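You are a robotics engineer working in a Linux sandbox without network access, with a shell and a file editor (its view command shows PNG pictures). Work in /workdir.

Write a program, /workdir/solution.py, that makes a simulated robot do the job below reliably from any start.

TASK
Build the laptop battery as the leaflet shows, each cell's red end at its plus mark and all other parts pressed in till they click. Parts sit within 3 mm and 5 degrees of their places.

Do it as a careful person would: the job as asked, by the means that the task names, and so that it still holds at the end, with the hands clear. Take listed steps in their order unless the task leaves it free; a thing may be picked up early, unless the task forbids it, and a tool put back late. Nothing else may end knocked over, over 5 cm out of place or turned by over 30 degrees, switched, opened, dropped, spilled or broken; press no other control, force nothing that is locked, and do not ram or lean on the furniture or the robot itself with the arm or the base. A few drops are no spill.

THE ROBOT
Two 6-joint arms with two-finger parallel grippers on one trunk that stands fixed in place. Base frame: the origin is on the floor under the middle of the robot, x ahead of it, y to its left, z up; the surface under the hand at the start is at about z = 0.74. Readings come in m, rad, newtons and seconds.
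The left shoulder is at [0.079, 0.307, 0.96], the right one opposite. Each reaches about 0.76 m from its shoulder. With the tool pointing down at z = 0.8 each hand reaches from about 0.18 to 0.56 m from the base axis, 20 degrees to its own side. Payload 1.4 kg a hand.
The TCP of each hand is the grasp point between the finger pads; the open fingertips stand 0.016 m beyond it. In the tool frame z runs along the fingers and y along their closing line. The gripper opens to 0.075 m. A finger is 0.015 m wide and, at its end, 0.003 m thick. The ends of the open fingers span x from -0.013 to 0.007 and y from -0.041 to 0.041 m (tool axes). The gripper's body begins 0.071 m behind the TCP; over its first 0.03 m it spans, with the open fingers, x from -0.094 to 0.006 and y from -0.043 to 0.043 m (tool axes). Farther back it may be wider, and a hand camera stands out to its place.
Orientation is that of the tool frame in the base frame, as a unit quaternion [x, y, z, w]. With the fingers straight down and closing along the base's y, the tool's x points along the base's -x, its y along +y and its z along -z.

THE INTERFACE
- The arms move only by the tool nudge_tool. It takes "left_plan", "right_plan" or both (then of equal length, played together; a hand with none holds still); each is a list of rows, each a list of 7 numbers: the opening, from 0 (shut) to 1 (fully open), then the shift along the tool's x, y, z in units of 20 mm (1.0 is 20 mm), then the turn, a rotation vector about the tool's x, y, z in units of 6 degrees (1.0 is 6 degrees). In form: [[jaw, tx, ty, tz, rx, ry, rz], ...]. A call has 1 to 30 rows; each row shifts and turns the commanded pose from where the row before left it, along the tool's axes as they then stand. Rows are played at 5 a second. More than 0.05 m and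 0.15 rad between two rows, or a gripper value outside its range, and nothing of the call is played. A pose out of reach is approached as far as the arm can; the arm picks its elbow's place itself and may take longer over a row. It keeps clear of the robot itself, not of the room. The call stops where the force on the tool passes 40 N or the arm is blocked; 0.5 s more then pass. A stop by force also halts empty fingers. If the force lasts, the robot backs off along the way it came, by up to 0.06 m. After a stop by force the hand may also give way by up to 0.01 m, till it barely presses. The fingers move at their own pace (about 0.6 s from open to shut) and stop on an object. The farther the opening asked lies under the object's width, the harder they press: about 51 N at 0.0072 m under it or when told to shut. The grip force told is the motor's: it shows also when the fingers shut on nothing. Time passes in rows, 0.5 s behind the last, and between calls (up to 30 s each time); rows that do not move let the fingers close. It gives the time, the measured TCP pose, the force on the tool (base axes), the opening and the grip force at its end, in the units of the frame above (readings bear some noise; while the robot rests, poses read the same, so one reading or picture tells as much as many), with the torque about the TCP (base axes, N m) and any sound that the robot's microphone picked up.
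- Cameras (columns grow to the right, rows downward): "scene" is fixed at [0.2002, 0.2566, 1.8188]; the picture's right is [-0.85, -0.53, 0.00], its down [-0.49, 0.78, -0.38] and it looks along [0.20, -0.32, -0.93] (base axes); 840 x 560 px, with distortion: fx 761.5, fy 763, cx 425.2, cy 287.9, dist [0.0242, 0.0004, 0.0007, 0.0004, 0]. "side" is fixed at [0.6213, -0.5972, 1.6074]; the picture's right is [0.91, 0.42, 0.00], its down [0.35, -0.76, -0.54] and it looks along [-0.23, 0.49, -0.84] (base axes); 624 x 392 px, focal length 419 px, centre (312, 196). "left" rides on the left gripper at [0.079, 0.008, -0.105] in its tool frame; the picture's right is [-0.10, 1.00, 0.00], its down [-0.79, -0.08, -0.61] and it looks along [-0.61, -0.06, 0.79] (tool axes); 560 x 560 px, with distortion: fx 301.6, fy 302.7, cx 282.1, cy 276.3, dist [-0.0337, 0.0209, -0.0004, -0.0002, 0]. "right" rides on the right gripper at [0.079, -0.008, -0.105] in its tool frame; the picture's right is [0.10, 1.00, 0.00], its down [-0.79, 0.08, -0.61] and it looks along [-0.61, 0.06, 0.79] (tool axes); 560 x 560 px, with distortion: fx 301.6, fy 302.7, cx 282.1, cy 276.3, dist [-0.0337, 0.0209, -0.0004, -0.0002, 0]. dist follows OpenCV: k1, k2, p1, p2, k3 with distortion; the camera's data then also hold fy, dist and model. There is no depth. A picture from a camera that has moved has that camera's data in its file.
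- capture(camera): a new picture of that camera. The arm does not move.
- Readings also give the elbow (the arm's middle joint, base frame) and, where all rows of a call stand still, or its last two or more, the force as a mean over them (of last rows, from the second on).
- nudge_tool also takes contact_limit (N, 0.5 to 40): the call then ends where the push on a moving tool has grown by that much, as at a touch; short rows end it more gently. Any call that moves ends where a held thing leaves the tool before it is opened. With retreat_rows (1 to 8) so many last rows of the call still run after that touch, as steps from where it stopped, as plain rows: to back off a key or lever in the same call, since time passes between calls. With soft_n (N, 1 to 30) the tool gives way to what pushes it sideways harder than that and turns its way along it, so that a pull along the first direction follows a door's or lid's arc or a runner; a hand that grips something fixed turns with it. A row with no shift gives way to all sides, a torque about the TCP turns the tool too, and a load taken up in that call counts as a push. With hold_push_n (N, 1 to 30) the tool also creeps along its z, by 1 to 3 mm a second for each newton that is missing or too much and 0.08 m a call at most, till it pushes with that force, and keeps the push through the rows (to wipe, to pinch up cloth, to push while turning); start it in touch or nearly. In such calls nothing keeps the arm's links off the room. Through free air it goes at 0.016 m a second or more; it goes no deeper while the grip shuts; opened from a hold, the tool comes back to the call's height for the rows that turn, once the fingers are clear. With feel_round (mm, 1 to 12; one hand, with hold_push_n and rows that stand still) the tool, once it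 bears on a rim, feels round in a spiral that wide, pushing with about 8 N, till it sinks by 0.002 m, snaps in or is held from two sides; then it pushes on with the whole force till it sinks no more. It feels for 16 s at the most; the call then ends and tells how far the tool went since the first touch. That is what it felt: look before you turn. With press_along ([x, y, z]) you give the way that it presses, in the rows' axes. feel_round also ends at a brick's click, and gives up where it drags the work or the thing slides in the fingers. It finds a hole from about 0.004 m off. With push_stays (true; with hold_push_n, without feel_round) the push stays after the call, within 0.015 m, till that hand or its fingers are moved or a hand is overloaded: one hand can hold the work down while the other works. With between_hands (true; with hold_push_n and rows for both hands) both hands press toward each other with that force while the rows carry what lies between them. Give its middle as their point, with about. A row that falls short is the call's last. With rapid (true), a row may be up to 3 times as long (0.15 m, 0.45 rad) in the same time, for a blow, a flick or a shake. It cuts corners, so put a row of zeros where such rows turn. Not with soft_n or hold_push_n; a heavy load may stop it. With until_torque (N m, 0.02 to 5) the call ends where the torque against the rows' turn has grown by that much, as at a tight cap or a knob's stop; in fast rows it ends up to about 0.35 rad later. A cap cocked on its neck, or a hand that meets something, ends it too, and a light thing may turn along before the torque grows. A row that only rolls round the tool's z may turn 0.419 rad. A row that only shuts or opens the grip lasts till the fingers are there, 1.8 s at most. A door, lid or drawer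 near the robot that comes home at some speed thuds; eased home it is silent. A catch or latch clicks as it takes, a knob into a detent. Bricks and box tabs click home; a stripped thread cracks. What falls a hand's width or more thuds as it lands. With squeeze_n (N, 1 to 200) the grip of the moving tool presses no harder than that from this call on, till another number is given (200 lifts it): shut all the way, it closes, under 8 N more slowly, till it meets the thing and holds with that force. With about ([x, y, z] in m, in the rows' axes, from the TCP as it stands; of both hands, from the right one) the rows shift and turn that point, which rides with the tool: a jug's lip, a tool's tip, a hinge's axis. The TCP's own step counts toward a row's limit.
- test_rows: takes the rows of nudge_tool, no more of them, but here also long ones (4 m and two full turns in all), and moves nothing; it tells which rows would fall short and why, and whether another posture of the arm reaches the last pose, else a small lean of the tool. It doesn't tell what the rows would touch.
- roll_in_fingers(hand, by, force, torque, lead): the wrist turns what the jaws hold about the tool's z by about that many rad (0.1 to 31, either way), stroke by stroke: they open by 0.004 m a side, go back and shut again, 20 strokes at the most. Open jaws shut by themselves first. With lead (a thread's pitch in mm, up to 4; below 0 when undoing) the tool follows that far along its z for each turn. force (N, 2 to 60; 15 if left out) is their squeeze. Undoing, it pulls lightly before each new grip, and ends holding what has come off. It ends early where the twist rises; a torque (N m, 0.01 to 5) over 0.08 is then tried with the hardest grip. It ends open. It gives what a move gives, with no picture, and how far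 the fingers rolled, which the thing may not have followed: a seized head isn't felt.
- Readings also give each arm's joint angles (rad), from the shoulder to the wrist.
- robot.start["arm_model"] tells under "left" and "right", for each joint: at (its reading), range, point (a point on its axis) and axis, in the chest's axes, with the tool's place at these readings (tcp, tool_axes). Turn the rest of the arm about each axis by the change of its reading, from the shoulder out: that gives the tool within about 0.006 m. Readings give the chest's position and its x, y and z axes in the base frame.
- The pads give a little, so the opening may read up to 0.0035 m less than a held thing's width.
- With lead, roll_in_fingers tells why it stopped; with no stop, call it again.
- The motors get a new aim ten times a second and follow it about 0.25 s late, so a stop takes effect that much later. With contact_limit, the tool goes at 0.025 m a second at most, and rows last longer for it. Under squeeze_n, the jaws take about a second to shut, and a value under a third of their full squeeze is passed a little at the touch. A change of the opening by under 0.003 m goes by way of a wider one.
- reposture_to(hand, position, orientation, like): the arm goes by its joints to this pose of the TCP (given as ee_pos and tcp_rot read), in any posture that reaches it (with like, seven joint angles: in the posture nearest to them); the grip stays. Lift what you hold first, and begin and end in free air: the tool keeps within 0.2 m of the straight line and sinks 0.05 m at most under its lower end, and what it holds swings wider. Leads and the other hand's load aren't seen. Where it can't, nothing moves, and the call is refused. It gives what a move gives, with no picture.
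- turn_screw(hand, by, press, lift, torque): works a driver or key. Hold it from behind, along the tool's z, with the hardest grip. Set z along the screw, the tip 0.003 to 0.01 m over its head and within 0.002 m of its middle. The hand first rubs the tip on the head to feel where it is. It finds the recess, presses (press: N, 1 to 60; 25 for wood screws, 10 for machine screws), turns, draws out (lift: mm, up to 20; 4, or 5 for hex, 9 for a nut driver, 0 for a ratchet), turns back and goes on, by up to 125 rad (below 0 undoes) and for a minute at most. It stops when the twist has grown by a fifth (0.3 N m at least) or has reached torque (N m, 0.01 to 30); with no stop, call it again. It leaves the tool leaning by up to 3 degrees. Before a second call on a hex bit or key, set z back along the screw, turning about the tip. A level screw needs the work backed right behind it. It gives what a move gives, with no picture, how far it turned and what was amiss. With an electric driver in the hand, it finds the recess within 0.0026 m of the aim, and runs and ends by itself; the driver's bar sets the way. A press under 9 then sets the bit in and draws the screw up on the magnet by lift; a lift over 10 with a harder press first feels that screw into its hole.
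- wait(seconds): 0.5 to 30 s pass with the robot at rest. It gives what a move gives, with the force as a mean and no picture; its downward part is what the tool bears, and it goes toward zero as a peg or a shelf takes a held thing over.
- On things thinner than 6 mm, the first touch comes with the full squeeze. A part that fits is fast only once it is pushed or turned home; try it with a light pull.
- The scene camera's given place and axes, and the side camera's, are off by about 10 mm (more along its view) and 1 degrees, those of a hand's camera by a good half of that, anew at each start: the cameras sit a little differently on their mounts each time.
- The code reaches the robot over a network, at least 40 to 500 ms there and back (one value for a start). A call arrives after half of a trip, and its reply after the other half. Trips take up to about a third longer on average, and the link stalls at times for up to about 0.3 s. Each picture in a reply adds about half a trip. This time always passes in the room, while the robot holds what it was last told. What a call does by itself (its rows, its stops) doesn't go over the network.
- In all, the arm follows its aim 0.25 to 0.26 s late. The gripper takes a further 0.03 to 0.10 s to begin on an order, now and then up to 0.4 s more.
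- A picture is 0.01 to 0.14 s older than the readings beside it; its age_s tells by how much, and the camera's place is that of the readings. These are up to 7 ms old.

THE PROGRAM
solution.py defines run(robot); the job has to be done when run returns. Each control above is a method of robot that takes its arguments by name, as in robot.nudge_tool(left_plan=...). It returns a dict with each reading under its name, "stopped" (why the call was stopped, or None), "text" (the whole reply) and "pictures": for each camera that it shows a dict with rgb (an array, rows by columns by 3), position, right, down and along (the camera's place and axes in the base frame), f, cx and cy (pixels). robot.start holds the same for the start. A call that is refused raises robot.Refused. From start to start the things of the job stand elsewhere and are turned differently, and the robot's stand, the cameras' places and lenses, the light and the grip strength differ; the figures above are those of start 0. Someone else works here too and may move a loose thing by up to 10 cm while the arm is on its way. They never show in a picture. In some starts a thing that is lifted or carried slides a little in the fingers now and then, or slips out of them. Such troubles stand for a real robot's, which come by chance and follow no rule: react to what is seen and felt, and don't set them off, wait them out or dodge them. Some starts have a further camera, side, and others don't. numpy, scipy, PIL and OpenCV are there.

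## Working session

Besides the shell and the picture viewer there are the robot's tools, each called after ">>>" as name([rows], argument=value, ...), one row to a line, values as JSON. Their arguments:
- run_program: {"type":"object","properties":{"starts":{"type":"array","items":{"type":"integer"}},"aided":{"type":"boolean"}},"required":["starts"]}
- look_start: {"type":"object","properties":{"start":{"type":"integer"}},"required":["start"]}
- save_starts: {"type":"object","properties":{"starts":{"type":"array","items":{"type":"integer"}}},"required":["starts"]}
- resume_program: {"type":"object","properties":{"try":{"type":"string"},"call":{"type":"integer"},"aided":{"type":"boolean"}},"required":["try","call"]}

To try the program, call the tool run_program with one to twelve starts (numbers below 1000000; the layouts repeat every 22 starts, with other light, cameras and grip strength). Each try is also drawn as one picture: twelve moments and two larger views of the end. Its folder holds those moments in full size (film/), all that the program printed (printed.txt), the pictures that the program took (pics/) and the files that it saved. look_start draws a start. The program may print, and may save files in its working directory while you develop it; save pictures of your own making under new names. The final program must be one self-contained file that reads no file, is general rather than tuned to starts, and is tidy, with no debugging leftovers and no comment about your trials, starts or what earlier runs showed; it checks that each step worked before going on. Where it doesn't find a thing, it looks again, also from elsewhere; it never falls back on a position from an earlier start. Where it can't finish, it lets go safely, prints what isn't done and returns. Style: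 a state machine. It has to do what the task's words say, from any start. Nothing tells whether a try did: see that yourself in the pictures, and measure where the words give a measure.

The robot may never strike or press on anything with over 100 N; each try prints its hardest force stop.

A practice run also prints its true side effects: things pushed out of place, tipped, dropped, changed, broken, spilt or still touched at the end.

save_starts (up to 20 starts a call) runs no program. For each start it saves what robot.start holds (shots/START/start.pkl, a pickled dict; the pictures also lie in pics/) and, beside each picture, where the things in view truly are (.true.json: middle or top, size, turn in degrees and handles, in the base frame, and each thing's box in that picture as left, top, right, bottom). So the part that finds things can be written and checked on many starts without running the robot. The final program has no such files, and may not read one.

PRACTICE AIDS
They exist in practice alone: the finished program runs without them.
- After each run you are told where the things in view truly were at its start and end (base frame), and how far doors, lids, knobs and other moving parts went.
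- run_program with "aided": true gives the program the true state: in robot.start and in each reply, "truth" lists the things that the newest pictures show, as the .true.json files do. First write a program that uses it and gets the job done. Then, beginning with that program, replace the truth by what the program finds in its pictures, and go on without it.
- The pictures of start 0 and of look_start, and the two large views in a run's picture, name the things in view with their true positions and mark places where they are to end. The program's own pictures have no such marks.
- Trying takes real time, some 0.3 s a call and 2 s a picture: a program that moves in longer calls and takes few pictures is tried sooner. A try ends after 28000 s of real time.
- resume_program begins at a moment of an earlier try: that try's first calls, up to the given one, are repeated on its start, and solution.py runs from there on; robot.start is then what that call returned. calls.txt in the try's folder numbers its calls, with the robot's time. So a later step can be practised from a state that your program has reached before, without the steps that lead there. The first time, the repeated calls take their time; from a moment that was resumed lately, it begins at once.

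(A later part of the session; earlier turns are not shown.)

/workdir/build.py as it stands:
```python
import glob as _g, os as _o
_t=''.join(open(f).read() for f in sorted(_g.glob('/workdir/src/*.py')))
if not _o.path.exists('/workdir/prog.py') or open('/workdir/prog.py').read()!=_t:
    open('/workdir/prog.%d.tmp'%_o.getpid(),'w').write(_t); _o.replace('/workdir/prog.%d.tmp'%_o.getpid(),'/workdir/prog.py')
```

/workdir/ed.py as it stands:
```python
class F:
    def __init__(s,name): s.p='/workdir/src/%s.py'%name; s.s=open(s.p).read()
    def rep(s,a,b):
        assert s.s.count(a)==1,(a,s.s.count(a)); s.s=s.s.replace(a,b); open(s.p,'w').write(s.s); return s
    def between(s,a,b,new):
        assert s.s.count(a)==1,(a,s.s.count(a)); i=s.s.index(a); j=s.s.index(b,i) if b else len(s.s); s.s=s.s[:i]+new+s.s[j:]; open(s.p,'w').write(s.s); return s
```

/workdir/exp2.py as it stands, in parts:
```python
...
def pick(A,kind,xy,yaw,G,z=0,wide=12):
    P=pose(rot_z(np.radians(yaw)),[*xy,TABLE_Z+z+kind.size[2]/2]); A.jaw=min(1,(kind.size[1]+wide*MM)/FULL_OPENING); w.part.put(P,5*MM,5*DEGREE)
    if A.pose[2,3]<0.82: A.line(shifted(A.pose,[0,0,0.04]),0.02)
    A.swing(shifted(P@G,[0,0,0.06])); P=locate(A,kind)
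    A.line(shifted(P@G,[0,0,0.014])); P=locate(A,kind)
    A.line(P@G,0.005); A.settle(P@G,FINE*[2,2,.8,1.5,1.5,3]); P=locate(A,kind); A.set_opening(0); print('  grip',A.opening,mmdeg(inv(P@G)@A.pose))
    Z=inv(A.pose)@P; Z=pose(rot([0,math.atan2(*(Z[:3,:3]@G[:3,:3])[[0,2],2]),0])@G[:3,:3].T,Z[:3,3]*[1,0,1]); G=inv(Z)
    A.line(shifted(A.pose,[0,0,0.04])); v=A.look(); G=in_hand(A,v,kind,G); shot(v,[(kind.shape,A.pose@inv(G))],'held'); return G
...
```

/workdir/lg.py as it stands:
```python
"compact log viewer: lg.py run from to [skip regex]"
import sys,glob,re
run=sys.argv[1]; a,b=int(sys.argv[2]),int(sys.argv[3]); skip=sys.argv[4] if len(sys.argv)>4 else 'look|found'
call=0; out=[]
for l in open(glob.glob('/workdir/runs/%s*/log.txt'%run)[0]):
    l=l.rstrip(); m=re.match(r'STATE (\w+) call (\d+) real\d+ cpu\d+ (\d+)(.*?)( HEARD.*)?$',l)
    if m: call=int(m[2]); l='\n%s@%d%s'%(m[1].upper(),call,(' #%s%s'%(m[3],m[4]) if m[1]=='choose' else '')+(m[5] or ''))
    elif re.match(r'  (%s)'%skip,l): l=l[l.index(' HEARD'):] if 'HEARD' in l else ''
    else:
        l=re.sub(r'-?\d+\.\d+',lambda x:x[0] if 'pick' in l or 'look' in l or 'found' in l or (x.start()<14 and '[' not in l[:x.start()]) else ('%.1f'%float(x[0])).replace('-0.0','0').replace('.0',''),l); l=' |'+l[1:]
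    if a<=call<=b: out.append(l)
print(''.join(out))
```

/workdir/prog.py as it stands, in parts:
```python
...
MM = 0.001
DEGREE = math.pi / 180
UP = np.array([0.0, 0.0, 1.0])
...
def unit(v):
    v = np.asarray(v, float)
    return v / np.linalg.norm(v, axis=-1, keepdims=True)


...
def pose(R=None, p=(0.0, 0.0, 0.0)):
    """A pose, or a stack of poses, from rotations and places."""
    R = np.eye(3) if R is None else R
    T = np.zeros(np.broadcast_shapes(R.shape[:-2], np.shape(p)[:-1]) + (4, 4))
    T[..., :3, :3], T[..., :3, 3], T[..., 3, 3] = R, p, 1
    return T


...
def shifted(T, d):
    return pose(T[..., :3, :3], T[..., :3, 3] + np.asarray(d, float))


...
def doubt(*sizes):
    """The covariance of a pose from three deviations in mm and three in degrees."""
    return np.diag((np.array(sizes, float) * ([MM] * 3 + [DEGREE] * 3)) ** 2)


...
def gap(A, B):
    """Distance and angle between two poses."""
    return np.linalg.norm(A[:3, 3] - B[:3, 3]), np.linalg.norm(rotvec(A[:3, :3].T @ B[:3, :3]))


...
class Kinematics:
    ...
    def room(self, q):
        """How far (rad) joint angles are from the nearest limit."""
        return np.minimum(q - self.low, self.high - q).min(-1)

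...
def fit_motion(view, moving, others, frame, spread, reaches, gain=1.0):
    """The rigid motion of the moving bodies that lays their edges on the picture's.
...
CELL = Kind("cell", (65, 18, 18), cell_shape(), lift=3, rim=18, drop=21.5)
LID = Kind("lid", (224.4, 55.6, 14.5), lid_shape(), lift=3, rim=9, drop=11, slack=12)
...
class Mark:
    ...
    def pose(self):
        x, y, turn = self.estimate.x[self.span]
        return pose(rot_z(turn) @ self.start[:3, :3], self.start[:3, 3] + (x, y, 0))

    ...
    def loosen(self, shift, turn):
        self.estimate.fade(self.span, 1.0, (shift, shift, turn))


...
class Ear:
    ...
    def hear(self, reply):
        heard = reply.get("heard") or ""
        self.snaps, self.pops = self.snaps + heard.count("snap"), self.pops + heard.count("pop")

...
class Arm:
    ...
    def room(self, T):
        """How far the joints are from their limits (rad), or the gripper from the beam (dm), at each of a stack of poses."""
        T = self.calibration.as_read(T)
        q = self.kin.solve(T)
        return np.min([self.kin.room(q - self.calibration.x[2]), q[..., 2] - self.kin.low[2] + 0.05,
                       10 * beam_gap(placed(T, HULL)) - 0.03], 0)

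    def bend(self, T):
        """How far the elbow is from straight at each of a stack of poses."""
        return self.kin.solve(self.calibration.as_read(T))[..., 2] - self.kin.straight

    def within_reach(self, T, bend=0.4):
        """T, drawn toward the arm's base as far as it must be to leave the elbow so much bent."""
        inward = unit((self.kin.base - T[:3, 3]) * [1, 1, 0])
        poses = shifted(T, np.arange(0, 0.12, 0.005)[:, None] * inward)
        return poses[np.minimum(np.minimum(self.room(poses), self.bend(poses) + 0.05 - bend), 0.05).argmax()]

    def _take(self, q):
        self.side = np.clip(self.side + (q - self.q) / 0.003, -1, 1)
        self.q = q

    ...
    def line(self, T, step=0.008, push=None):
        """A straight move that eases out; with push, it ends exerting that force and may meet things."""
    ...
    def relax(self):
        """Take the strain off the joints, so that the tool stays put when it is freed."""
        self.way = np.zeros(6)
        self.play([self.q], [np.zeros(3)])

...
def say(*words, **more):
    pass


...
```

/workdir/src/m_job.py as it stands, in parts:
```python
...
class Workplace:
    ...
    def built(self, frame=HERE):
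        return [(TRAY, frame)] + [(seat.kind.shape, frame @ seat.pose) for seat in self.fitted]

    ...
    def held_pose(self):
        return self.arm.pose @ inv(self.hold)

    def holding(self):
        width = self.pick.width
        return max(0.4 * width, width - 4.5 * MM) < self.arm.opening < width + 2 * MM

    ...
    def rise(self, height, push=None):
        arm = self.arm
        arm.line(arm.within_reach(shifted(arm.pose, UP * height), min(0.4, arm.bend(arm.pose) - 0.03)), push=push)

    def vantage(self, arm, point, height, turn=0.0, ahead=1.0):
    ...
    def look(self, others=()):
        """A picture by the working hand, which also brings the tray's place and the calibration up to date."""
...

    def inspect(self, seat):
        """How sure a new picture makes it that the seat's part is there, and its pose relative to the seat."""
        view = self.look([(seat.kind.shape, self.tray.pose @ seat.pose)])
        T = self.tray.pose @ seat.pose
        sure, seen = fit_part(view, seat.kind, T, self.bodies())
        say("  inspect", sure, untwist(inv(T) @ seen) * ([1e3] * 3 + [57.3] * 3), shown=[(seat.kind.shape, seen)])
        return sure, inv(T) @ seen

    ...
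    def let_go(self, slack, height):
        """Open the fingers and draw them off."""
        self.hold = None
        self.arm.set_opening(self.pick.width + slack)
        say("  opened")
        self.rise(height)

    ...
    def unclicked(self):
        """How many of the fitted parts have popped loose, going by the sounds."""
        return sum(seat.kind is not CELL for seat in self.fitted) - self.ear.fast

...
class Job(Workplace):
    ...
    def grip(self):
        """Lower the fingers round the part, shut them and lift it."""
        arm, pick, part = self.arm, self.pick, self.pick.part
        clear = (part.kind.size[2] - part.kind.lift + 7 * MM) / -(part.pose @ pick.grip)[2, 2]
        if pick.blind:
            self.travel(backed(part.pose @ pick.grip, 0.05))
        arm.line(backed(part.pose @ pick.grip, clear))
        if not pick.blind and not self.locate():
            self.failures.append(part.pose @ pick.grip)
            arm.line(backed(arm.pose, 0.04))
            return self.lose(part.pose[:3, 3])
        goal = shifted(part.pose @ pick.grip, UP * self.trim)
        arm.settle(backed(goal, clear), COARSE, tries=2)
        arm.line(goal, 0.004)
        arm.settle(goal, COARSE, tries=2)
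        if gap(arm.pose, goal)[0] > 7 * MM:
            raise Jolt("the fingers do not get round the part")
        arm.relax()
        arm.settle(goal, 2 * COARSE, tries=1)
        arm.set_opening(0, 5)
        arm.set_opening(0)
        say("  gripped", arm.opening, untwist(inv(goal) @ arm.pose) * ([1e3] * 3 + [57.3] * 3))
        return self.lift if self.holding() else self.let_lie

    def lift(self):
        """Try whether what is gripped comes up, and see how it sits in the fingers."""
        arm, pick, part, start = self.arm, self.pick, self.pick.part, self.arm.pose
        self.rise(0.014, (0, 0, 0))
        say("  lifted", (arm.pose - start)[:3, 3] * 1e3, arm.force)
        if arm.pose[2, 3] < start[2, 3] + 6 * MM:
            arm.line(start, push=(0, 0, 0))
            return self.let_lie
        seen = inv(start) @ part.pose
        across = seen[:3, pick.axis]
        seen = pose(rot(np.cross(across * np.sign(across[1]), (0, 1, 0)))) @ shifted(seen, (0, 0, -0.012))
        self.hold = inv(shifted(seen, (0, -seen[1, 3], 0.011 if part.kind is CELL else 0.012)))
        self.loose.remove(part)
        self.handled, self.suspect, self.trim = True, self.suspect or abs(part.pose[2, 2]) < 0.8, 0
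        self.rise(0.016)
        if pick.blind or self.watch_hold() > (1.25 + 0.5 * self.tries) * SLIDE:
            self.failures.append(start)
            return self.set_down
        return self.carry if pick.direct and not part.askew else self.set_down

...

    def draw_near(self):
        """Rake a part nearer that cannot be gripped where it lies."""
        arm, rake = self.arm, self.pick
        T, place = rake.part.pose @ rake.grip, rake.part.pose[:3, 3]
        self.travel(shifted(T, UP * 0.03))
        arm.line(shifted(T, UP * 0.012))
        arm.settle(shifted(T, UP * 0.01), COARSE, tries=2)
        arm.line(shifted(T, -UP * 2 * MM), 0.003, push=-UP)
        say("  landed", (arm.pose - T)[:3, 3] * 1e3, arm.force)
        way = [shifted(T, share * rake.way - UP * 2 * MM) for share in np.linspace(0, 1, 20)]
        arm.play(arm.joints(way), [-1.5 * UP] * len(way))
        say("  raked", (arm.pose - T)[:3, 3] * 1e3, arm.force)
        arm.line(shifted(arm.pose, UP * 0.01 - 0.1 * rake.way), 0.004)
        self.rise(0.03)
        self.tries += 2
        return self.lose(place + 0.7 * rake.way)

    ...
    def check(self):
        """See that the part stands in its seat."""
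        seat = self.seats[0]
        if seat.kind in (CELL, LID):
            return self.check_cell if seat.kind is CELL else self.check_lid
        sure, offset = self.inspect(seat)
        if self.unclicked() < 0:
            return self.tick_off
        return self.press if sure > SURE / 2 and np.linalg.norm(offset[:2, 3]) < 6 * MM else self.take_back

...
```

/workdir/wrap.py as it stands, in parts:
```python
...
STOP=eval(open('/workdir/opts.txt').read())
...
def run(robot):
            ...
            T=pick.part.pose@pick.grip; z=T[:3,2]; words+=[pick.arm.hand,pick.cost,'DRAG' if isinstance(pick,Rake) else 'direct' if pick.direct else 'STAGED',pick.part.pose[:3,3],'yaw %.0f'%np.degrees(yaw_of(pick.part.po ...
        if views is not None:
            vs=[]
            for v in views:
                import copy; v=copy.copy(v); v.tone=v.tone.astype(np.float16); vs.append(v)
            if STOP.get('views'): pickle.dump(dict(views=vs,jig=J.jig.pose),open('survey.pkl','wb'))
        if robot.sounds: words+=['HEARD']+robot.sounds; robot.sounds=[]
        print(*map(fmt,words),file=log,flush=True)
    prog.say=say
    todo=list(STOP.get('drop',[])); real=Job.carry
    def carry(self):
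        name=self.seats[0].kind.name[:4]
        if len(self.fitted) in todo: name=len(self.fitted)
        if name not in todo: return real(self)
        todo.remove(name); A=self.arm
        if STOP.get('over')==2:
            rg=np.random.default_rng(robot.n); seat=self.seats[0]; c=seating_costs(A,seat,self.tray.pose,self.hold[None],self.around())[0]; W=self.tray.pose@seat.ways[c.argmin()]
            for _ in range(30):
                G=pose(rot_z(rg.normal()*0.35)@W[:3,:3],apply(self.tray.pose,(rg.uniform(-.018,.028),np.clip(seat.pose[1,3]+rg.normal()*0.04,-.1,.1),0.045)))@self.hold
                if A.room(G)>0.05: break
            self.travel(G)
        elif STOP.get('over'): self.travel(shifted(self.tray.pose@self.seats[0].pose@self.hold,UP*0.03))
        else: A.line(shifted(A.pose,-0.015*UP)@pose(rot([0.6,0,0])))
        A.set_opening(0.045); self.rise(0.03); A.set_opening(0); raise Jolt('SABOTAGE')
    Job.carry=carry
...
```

```bash
cd /workdir && export OMP_NUM_THREADS=1; python - <<'EOF'
from ed import F
f=F('h_arm')
f.between('    def within_reach(','    def _take(','''    def within_reach(self, T, bend=0.4, room=0.05):
        """T, drawn toward the arm's base as far as it must be to leave the elbow so much bent and the joints that much room."""
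        inward, distances = unit((self.kin.base - T[:3, 3]) * [1, 1, 0]), np.arange(0, 0.12, 0.005)
        poses = shifted(T, distances[:, None] * inward)
        return poses[(np.minimum(np.minimum(self.room(poses) - room, self.bend(poses) - bend), 0) - 0.3 * distances).argmax()]

''')
f=F('m_job')
f.rep("""        arm.line(arm.within_reach(shifted(arm.pose, UP * height), min(0.4, arm.bend(arm.pose) - 0.03)), push=push)
""","""        bend, room = min(0.4, arm.bend(arm.pose) - 0.03), min(0.0, arm.room(arm.pose) - 0.02)
        arm.line(arm.within_reach(shifted(arm.pose, UP * height), bend, room), push=push)
""")
f.rep('''    def inspect(self, seat):''','''    def tray_follows(self, start):
        """Whether the tray has come along with the hand since that stood at the start."""
        view, held = self.arm.look(), [(self.pick.part.kind.shape, self.held_pose())]
        stayed, came = (fit_motion(view, self.built(T), held, T, doubt(2, 2, 2, 1, 1, 1), [6, 2])[1]
                        for T in (self.tray.pose, shifted(self.tray.pose, (self.arm.pose - start)[:3, 3])))
        say("  follows", stayed, came)
        return came > max(stayed, 0.35)

    def inspect(self, seat):''')
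f.rep("""        return self.lift if self.holding() else self.let_lie
""","""        if part.askew and self.unclicked() < 0:
            return self.leave_in_tray
        return self.lift if self.holding() else self.let_lie
""")
f.rep("""        if arm.pose[2, 3] < start[2, 3] + 6 * MM:
""","""        if arm.pose[2, 3] < start[2, 3] + (3 if part.kind is LID else 6) * MM:
""")
f.rep("""        self.loose.remove(part)
        self.handled, self.suspect, self.trim = True, self.suspect or abs(part.pose[2, 2]) < 0.8, 0
        self.rise(0.016)
""","""        self.rise(0.012)
        if part.askew and (self.unclicked() < 0 or self.tray_follows(start)):
            arm.line(start, 0.003, push=(0, 0, 0))
            return self.leave_in_tray
        self.loose.remove(part)
        self.handled, self.suspect, self.trim = True, self.suspect or abs(part.pose[2, 2]) < 0.8, 0
""".replace("0.012","0.016"))
f.rep('''    def draw_near(self):''','''    def leave_in_tray(self):
        """Let go of a part that has turned out to be fast in the tray: it is home, or it is one that was fitted before."""
        part, seat = self.pick.part, self.seats[0]
        self.loose.remove(part)
        self.arm.relax()
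        self.let_go(part.kind.slack, 0.03)
        self.tray.loosen(2 * MM, DEGREE)
        if gap(part.pose, self.tray.pose @ seat.pose)[0] < 0.012:
            return self.check if seat.kind is CELL else self.tick_off
        return self.search_table

    def draw_near(self):''')
f.rep("np.linalg.norm(offset[:2, 3]) < 6 * MM else self.take_back","np.linalg.norm(offset[:2, 3]) < 6 * MM + abs(offset[2, 3]) else self.take_back")
EOF
python build.py; python lg.py 051_start107 746 870 "look" | cut -c1-700
```

```text
TICK_OFF@746
CHOOSE@746 #18 grey pad | pick right 85.2 STAGED [0.628 -0.024 0.744] yaw -35 tilt 51 toolyaw 50 open 34.3 w 20.0 along -0
APPROACH@746 | locate 0.781 [0.1 -2.6 -0.3 0.4 -0.3 1.9] | share 0.913
GRIP@750 | locate 0.738 [0 1.6 0.4 0.4 -0.1 0] | share 0.841 | gripped 0 [-0.9 -0.7 -0.7 0 0 -0.1]
LET_LIE@756
CHOOSE@758 #18 grey pad | pick left 97.4 STAGED [0.626 -0.026 0.744] yaw -33 tilt 51 toolyaw -51 open 25.9 w 11.2 along 0
APPROACH@758 | locate 0.778 [5.5 4.8 -1.2 0.4 -0.2 0.9] | share 0.837
GRIP@763 | locate 0.737 [4.4 -2.3 -1 -0.2 -1.2 0] | share 0.8 | gripped 0 [0.6 -0.3 -1.5 0.2 0.4 -0.1]
LET_LIE@772
CHOOSE@774 #18 grey pad | pick left 100 STAGED [0.631 -0.023 0.744] yaw -32 tilt 51 toolyaw -50 open 31.9 w 11.2 along 0
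APPROACH@774 | locate 0.0418 [-1.2 -0.6 0.2 -0.9 -0.4 0.6]
SEARCH@778 | found grey pad [0.235 0.543 -0.171 0.000] [0.231 0.543 -0.171 0.000] [0.164 0.568 -0.174 1.000]
SEARCH_TABLE@783 | found grey pad [0.162 0.469 0.358 1.000] [0.149 0.270 0.379 0.000] [0.149 0.270 0.379 0.000] | found grey pad [0.135 0.573 0.272 1.000] [0.133 0.520 0.316 1.000] [0.125 0.574 0.274 0.000] | found grey pad [0.265 0.545 -0.169 1.000] [0.151 0.575 -0.061 1.000] [0.138 0.575 -0.096 1.000]
CHOOSE@803 #18 grey pad | pick right 40.8 STAGED [0.545 -0.169 0.744] yaw -92 tilt 5 toolyaw -92 open 23.2 w 11.2 along -0
APPROACH@803 | locate 0.0629 [2.1 2.4 -0.4 0.8 0 0.3]
SEARCH@805 | found grey pad [0.107 0.447 -0.375 1.000] [0.103 0.458 -0.339 1.000] [0.097 0.454 -0.335 0.000]
SEARCH_TABLE@810 | found grey pad [0.174 0.513 0.319 0.000] [0.174 0.513 0.319 0.000] [0.164 0.477 0.319 0.000] | found grey pad [0.106 0.448 0.372 0.000] [0.105 0.448 0.372 0.000] [0.100 0.497 0.370 0.000] | found grey pad [0.236 0.631 0.347 1.000] [0.197 0.575 0.349 1.000] [0.169 0.761 0.303 1.000] | found grey pad [0.128 0.387 0.374 0.000] [0.128 0.387 0.374 0.000] [0.122 0.563 0.310 1.000] | found grey pad [0.797 0.648 -0.012 1.000] [0.413 0.646 -0.013 0.000] [0.413 0.646 -0.013 0.000]
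CHOOSE@840 #18 grey pad | pick left 186 STAGED [0.648 -0.012 0.744] yaw 117 tilt 48 toolyaw -63 open 23.2 w 11.2 along 0
APPROACH@840 | locate 0.748 [2.1 0.2 -0.8 -0.4 0.8 0.7] | share 0.882
GRIP@844 | locate 0.797 [-1.1 0.1 -0.3 -1.2 0.7 0.6] | share 0.851 | gripped 0.0097 [0 0.5 -1.9 -0.3 0.6 -0.1]
LIFT@855 | lifted [0 -0.1 15.2] [1.6 -0.5 -1.3] | hold 0.8 [0.9 0 0 0 0 0] [7, 7]
SET_DOWN@858 | hold 0.75 [0.3 0.1 0 0 0 0] [6, 6] | lowered [0.4 0.2 -1.2 -0.1 -0.1 -0.1] F [0.2 -0.3 2.4] | opened
CHOOSE@867 #18 grey pad | pick left 4.16e-07 direct [0.368 0.072 0.744] yaw 178 tilt 0 toolyaw -2 open 23.2 w 11.2 along -0
APPROACH@867 | locate 0.964 [-0.7 -1.1 0.6 -0.4 0.7 -0.5] | share 0.984
```

```bash
cd /workdir && python lg.py 051_start96 276 411 "look" | cut -c1-1000
```

```text
TICK_OFF@276
CHOOSE@276 #4 protection board | pick left 0 direct [0.285 -0.124 0.748] yaw 24 tilt 0 toolyaw 24 open 19.0 w 7.0 along 0
APPROACH@276 | locate 0.842 [0.2 -0.5 -0.1 -0.2 0.2 -0.1] | share 0.897
GRIP@279 | locate 0.586 [0.3 -0.2 -0.5 0.5 0 0.1] | share 0.71 | gripped 0.006 [0.1 -0.8 0.8 0.2 0.1 0.2]
LIFT@285 | lifted [-0.3 0.5 13.6] [0.1 -0.3 -0.4] | hold 0.954 [0.3 0 0 0.1 0 -0.1] [210, 213]
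CARRY@288 | hold 0.412 [-0.1 0.4 0 0.2 0 0.3] [196, 133]
INSERT@292 | hold 0.484 [0 0.5 0 0.1 0 0.6] [172, 176] | settled [-0.2 -0.1 9.7 -0.1 0.3 0.2] F [-1 0.1 -0.5] | lowered [0.3 0.8 7.8 0.1 0.1 -0.2] F [-0.2 0.3 4.2] | rub [-0.7 0 0] [0.5 0 7.1 0 -0.2 -0.1] F [0.7 -1.5 5.3] | rub [-1.1 0 0] [-0.3 -0.5 7.8 0 -0.1 0.1] F [4.1 -1.8 1.9] | rub [-1.5 0 0] [0 -1.4 6.6 -0.1 -0.1 0] F [1.8 -0.2 5.4] | rub [-1.9 0 0] [-0.5 -3 7.6 0 -0.1 0] F [1.5 -1.5 1.6] HEARD pop | rub [0 1.5 0] [-1.9 -1.6 7.5 -0.3 0.2 -0.3] F [-1.7 -0.8 4.2]
INSERT@301 | hold 0.452 [-0.1 0.7 0 0.1 0 0.7] [149, 148] | settled [-0.3 -0.2 9.8 0 -0.1 0.1] F [1.1 0 0.4] | lowered [-0.6 0 7.7 0.1 -0.1 -0.2] F [-1.3 0.3 3.7] | rub [0 -0.7 0] [0.7 0.1 8 -0.2 0 -0.2] F [-1.1 2.2 2.9] | rub [0 -1.1 0] [1.3 -0.1 7.6 -0.2 0 -0.1] F [-0.3 1.3 4.3] | rub [0 -1.5 0] [2.3 0.1 7.5 -0.1 -0.1 -0.2] F [-3.3 4.3 3.1] | rub [1.1 0 0] [1.7 1 7.5 0.1 0 -0.4] F [0.5 -1.6 5.7] | rub [1.5 0 0] [1 1.8 7.4 0 -0.2 -0.2] F [-2.7 1 4.6] | rub [0 1.1 0] [-0.5 0.5 7.5 0.1 -0.1 -0.1] F [1.8 -1.8 2.2] | rub [0 1.5 0] [-2.8 -0.2 7.2 -0.2 0.2 0.1] F [-1 -0.5 3] | rub [-1.1 0 0] [-1.5 -0.6 7.4 -0.2 -0.1 0.2] F [2.3 -1 3.8] | rub [-1.5 0 0] [-1.3 -2.1 7.6 -0.2 0.1 0.1] F [2.1 -0.7 1.8]
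INSERT@314 | hold 0.468 [0.1 -0.5 0 0 0 0] [140, 142] | settled [-0.1 0.3 9.4 0.2 0 -0.1] F [-0.7 1.1 0.4] | lowered [0 0.1 8 0.1 0 0.1] F [-0.1 -0.4 3.7] | rub [-0.7 0 0] [0.3 -0.2 7.8 0 -0.1 0] F [1.1 0 3.9] | rub [-1.1 0 0] [0.2 -0.8 8.3 0 0 0] F [2.8 -1.6 1.9] | rub [-1.5 0 0] [-0.3 -2.5 7.6 -0.2 0.1 0.1] F [-0.1 0.8 1.8] | rub [0 -1.1 0] [1.7 0.3 7.5 0 -0.1 0] F [-1.7 1.4 2.5] | rub [0 -1.5 0] [2.8 0.5 7.9 -0.1 0 -0.1] F [-1.5 2.1 3.7] | rub [1.1 0 0] [1 1.8 7.8 0.1 0 -0.4] F [0.5 -1.8 2.6] | rub [0 0.7 0] [0.5 0.7 7.7 0.1 -0.1 -0.1] F [0.3 -1 1.9] | rub [0 1.1 0] [-0.1 0.7 6.9 0.2 -0.2 -0.1] F [0.4 -1.4 3.9] | rub [0 1.5 0] [-3.3 1.2 6.9 -0.1 -0.1 0.3] F [-1 0 3.3]
INSERT@327 | hold 0.529 [-0.1 -0.1 0 0.1 0 -0.1] [169, 168] | settled [-0.1 -0.3 8.6 -0.1 0.1 -0.2] F [1.4 -1.3 -1] | lowered [0 0.2 7.3 -0.1 0 0] F [1.9 -1.1 5.4] | rub [-0.7 0 0] [-0.4 -0.6 7.4 -0.1 0 0] F [2.5 -1.6 1.6] | rub [-1.1 0 0] [-0.3 -1.4 7.5 0 -0.1 0] F [2.7 -1 1.5] | rub [-1.5 0 0] [-0.1 -2.7 6.4 0 0 -0.1] F [1.6 -1.3 3.9] | rub [0 1.1 0] [-0.9 -0.7 7.4 -0.2 0.4 -0.3] F [-2.1 0.2 4.9] | rub [0 1.5 0] [-3.1 -0.1 7.5 -0.3 0.2 0.2] F [2 -2.1 2.4] | rub [1.1 0 0] [-1.3 2.2 7.6 -0.1 0 0.2] F [-0.7 1.4 3.5] | rub [0 -0.7 0] [-0.9 1.2 7.4 0.1 -0.3 0.2] F [2.1 -1.2 2.2] | rub [0 -1.1 0] [0.7 1.5 7.2 0 -0.1 0] F [-1.4 1.2 2.6] | rub [0 -1.5 0] [2.2 0.9 7.3 0.1 -0.2 -0.2] F [-1.3 1.3 3.4]
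INSERT@343 | hold 0.565 [0 -0.1 0 0.1 0 0] [160, 160]
JUDGE_SIDE@345
SET_DOWN@345 | hold 0.823 [0 -0.8 0 0 0 -1.2] [198, 198] | lowered [-0.7 -0.1 -0.5 -0.1 0.1 -0.2] F [-0.3 1.2 3.7] | opened
CHOOSE@354 #4 protection board
MEND@354 | again contact plate 106 | tap 7 [0.2 0.9 -1] | tapped | again contact plate 35.5 | tap 7 [0 0 -1.2] HEARD snap | tapped
CHOOSE@372 #4 protection board | pick left 0 direct [0.327 -0.004 0.748] yaw -89 tilt 0 toolyaw -89 open 19.0 w 7.0 along 0
APPROACH@372 | locate 0.769 [0.2 -0.5 0.4 0.9 0.3 -0.3] | share 0.813
GRIP@375 | locate 0.564 [-0.3 0.1 0.6 1 0.3 0] | share 0.714 | gripped 0.006 [-0.1 -0.2 -0.7 0.1 0 0.2]
LIFT@383 | lifted [0.9 -1.1 12.8] [0.1 -0.7 -0.6] | hold 0.777 [0 -0.1 0 0 0 -0.2] [201, 201]
CARRY@386 | hold 0.545 [0 0.6 0 0 0 -0.4] [192, 132]
INSERT@390 | hold 0.559 [0 0 0 0.1 0 -0.4] [189, 189] | settled [0.3 -0.1 11.1 0.1 -0.2 -0.2] F [-0.6 -0.5 0.1] | lowered [-0.7 -0.9 7 -0.2 0.1 -0.1] F [-1.4 0.9 3] | rub [0.7 0 0] [-0.3 -0.6 7 -0.2 0.1 -0.1] F [-1.7 -0.4 3.3] | rub [1.1 0 0] [-0.7 -0.4 6.8 -0.1 0.1 0] F [-1.9 0.5 3.6] | rub [1.5 0 0] [0.6 2.6 6.6 0.1 -0.1 0] F [-1.1 0.1 1.5] | rub [0 -1.1 0] [2.4 0.6 3 0.2 -0.5 -0.1] F [1.9 0.1 0.5] | lowered [0.3 0.6 3.6 0.2 -0.2 -0.1] F [-1.3 1.8 0.3] | lowered [0.6 0.1 2 -0.2 0.1 -0.2] F [-1.8 1.9 0.3]
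RELEASE@401 | opened
CHECK@404 | inspect 0.695 [0.7 -0.7 2.6 -3.5 -1.1 0.3]
PRESS@405 | tap 6 [-0.2 -0.3 -1.6] HEARD snap | tapped
TICK_OFF@411
CHOOSE@411 #5 connector block | pick right 3.33 direct [0.345 -0.260 0.749] yaw 121 tilt 0 toolyaw -239 open 19.0 w 7.0 along 0
APPROACH@411 | locate 0.842 [-1.2 -0.9 2.3 -1 1 0.6] | share 0.988
```

```bash
cd /workdir && python - <<'EOF'
s=open('wrap.py').read()
s=s.replace("    prog.say=say\n","    prog.say=say\n    job.ear.snaps-=0\n    if STOP.get('deaf'):\n        hear=Ear.hear; left=[1]\n        def deaf(self,reply):\n            if left and 'snap' in (reply.get('heard') or ''): left.pop(); return\n            hear(self,reply)\n        Ear.hear=deaf\n")
open('wrap.py','w').write(s)
EOF
echo "dict(truth=1,time=45,n=7,deaf=1,resume=('051_start100',329))" > opts.txt; ls runs/051_start100/j | grep 0329
```

```text
0329_choose.pkl
```

>>> resume_program(try="051_start100", call=329, aided=true)

```text
start 100: the program ran to its end; ended at 576 s after 44 calls; force stops 0; side effects: bp socket is still touched; picture: runs/052_start100/film.png
truly, at the start (base frame, m): green cell middle [0.262, 0.203, 0.749], turned 28.0 degrees; green cell middle [0.342, 0.275, 0.753], turned -90.0 degrees; green cell middle [0.384, 0.275, 0.753], turned -90.0 degrees; green cell middle [0.426, 0.275, 0.753], turned -90.0 degrees; green cell middle [0.468, 0.275, 0.753], turned -90.0 degrees; green cell middle [0.599, 0.339, 0.749], turned -36.0 degrees; orange contact plate middle [0.509, -0.23, 0.749], turned 31.0 degrees; orange contact plate middle [0.484, 0.187, 0.749], turned 163.0 degrees; orange contact plate middle [0.264, 0.061, 0.749], turned -25.0 degrees; orange contact plate middle [0.509, -0.131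, 0.753], turned 98.0 degrees; green protection board middle [0.473, 0.013, 0.748], turned 96.0 degrees; white connector block middle [0.258, -0.025, 0.749], turned 75.0 degrees; blue charge gauge middle [0.342, -0.192, 0.748], turned -55.0 degrees; yellow heat sensor middle [0.324, 0.079, 0.748], turned 32.0 degrees; black battery lid middle [0.554, 0.094, 0.749], turned -81.0 degrees; red locking tab middle [0.412, -0.198, 0.748], turned 116.0 degrees
truly, at the end (base frame, m): green cell middle [0.262, 0.203, 0.749], turned 28.0 degrees; green cell middle [0.342, 0.275, 0.753], turned -90.0 degrees; green cell middle [0.384, 0.275, 0.753], turned -90.0 degrees; green cell middle [0.426, 0.275, 0.753], turned -90.0 degrees; green cell middle [0.468, 0.275, 0.753], turned -90.0 degrees; green cell middle [0.599, 0.339, 0.749], turned -36.0 degrees; orange contact plate middle [0.404, 0.086, 0.758], turned 90.0 degrees; orange contact plate middle [0.404, 0.015, 0.758], turned -90.0 degrees; orange contact plate middle [0.404, 0.158, 0.758], turned 90.0 degrees; orange contact plate middle [0.404, -0.057, 0.758], turned 90.0 degrees; green protection board middle [0.431, 0.115, 0.757], turned 90.0 degrees; white connector block middle [0.429, 0.045, 0.788], turned 90.0 degrees; blue charge gauge middle [0.342, -0.192, 0.748], turned -55.0 degrees; yellow heat sensor middle [0.324, 0.079, 0.748], turned 32.0 degrees; black battery lid middle [0.554, 0.094, 0.749], turned -81.0 degrees; red locking tab middle [0.412, -0.198, 0.748], turned 116.0 degrees
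dev stop
fitted 5 calls 373 real 48
```

```bash
cd /workdir; python lg.py 052 0 9999 found | cut -c1-700; echo "dict(truth=1,views=1,time=3600)" > opts.txt
```

```text
CHOOSE@329 #5 connector block | pick left 1.66 direct [0.427 0.026 0.761] yaw 86 tilt 0 toolyaw -94 open 19.0 w 7.0 along 0
APPROACH@329 | look [-0.352 0.325 -0.137] pic332 ([0.431, 0.044, 0.759], 90.0, 0) | locate 0.682 [3.4 -0.2 3.4 -1.6 -3.2 0.1] | share 0.892
GRIP@332 | look [-0.429 0.407 -0.124] pic334 ([0.431, 0.044, 0.759], 90.0, 0) | locate 0.709 [2.4 -0.4 3.1 -1.6 -2.9 -0.3] | share 0.921 | gripped 0.0062 [-0.4 -0.1 0.4 0.1 0 0.1]
LIFT@341 | lifted [0.7 -0.8 13.7] [-0.4 0.7 -0.2] | follows 0.773 0.2 | look [-0.474 0.341 -0.116] pic345 ([0.432, 0.044, 0.788], 90.0, 1) | hold 0.616 [0.6 0.1 0 0 0 0.3] [227, 228]
SET_DOWN@345 | look [-0.438 0.390 -0.098] pic349 ([0.323, 0.17, 0.777], 119.0, 0) | hold 0.612 [0.1 0.3 0 0 0 0] [186, 186] | lowered [-0.7 0 1.6 -0.1 0.2 -0.1] F [-0.6 -0.6 7.8] | opened
CHOOSE@354 #5 connector block | pick left 0.741 direct [0.330 0.159 0.749] yaw 116 tilt 0 toolyaw -64 open 19.0 w 7.0 along -0
APPROACH@354 | look [-0.486 0.449 -0.068] pic357 ([0.324, 0.17, 0.749], 119.0, 0) | locate 0.731 [0.5 0.5 2 -2 -0.7 -0.1] | share 0.943
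GRIP@357 | look [-0.439 0.453 -0.060] pic359 ([0.324, 0.17, 0.749], 119.0, 0) | locate 0.754 [1.8 -0.2 2.6 -1.5 -1.4 0.3] | share 0.935 | gripped 0.0062 [0.5 -1 1.3 0 -0.1 0]
LIFT@366 | lifted [0.5 -0.7 15.3] [-0.5 0.8 -1.7] | look [-0.411 0.478 -0.060] pic369 ([0.325, 0.168, 0.781], 120.0, 0) | hold 0.54 [0.8 0.4 0 0 0 -0.2] [113, 141]
CARRY@369 | look [-0.470 0.497 -0.070] pic373 ([0.429, 0.045, 0.788], 90.0, 0) | hold 0.504 [-0.1 -0.1 0 0 0 -0.1] [101, 86]
```

```bash
cd /workdir && python - <<'EOF'
from ed import F
f=F('m_job')
f.rep("""        self.rise(0.016)
        if part.askew and (self.unclicked() < 0 or self.tray_follows(start)):
            arm.line(start, 0.003, push=(0, 0, 0))
            return self.leave_in_tray
        self.loose.remove(part)
        self.handled, self.suspect, self.trim = True, self.suspect or abs(part.pose[2, 2]) < 0.8, 0
""","""        self.loose.remove(part)
        self.handled, self.suspect, self.trim = True, self.suspect or abs(part.pose[2, 2]) < 0.8, 0
        self.rise(0.016)
        if part.askew and (self.unclicked() < 0 or self.tray_follows(start)):
            arm.line(start, 0.003, push=(0, 0, 0))
            return self.leave_in_tray
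""")
f.rep("""        self.loose.remove(part)
        self.arm.relax()
""","""        self.loose = [other for other in self.loose if other is not part]
        self.arm.relax()
""")
EOF
python build.py; python -c "import prog"; cat opts.txt; cat solution.py; rm -rf runs/0[0-3]*/pics runs/0[0-3]*/rec.pkl; du -sh runs
```

```text
dict(truth=1,views=1,time=3600)
exec(open('/workdir/wrap.py').read())
20G	runs
```

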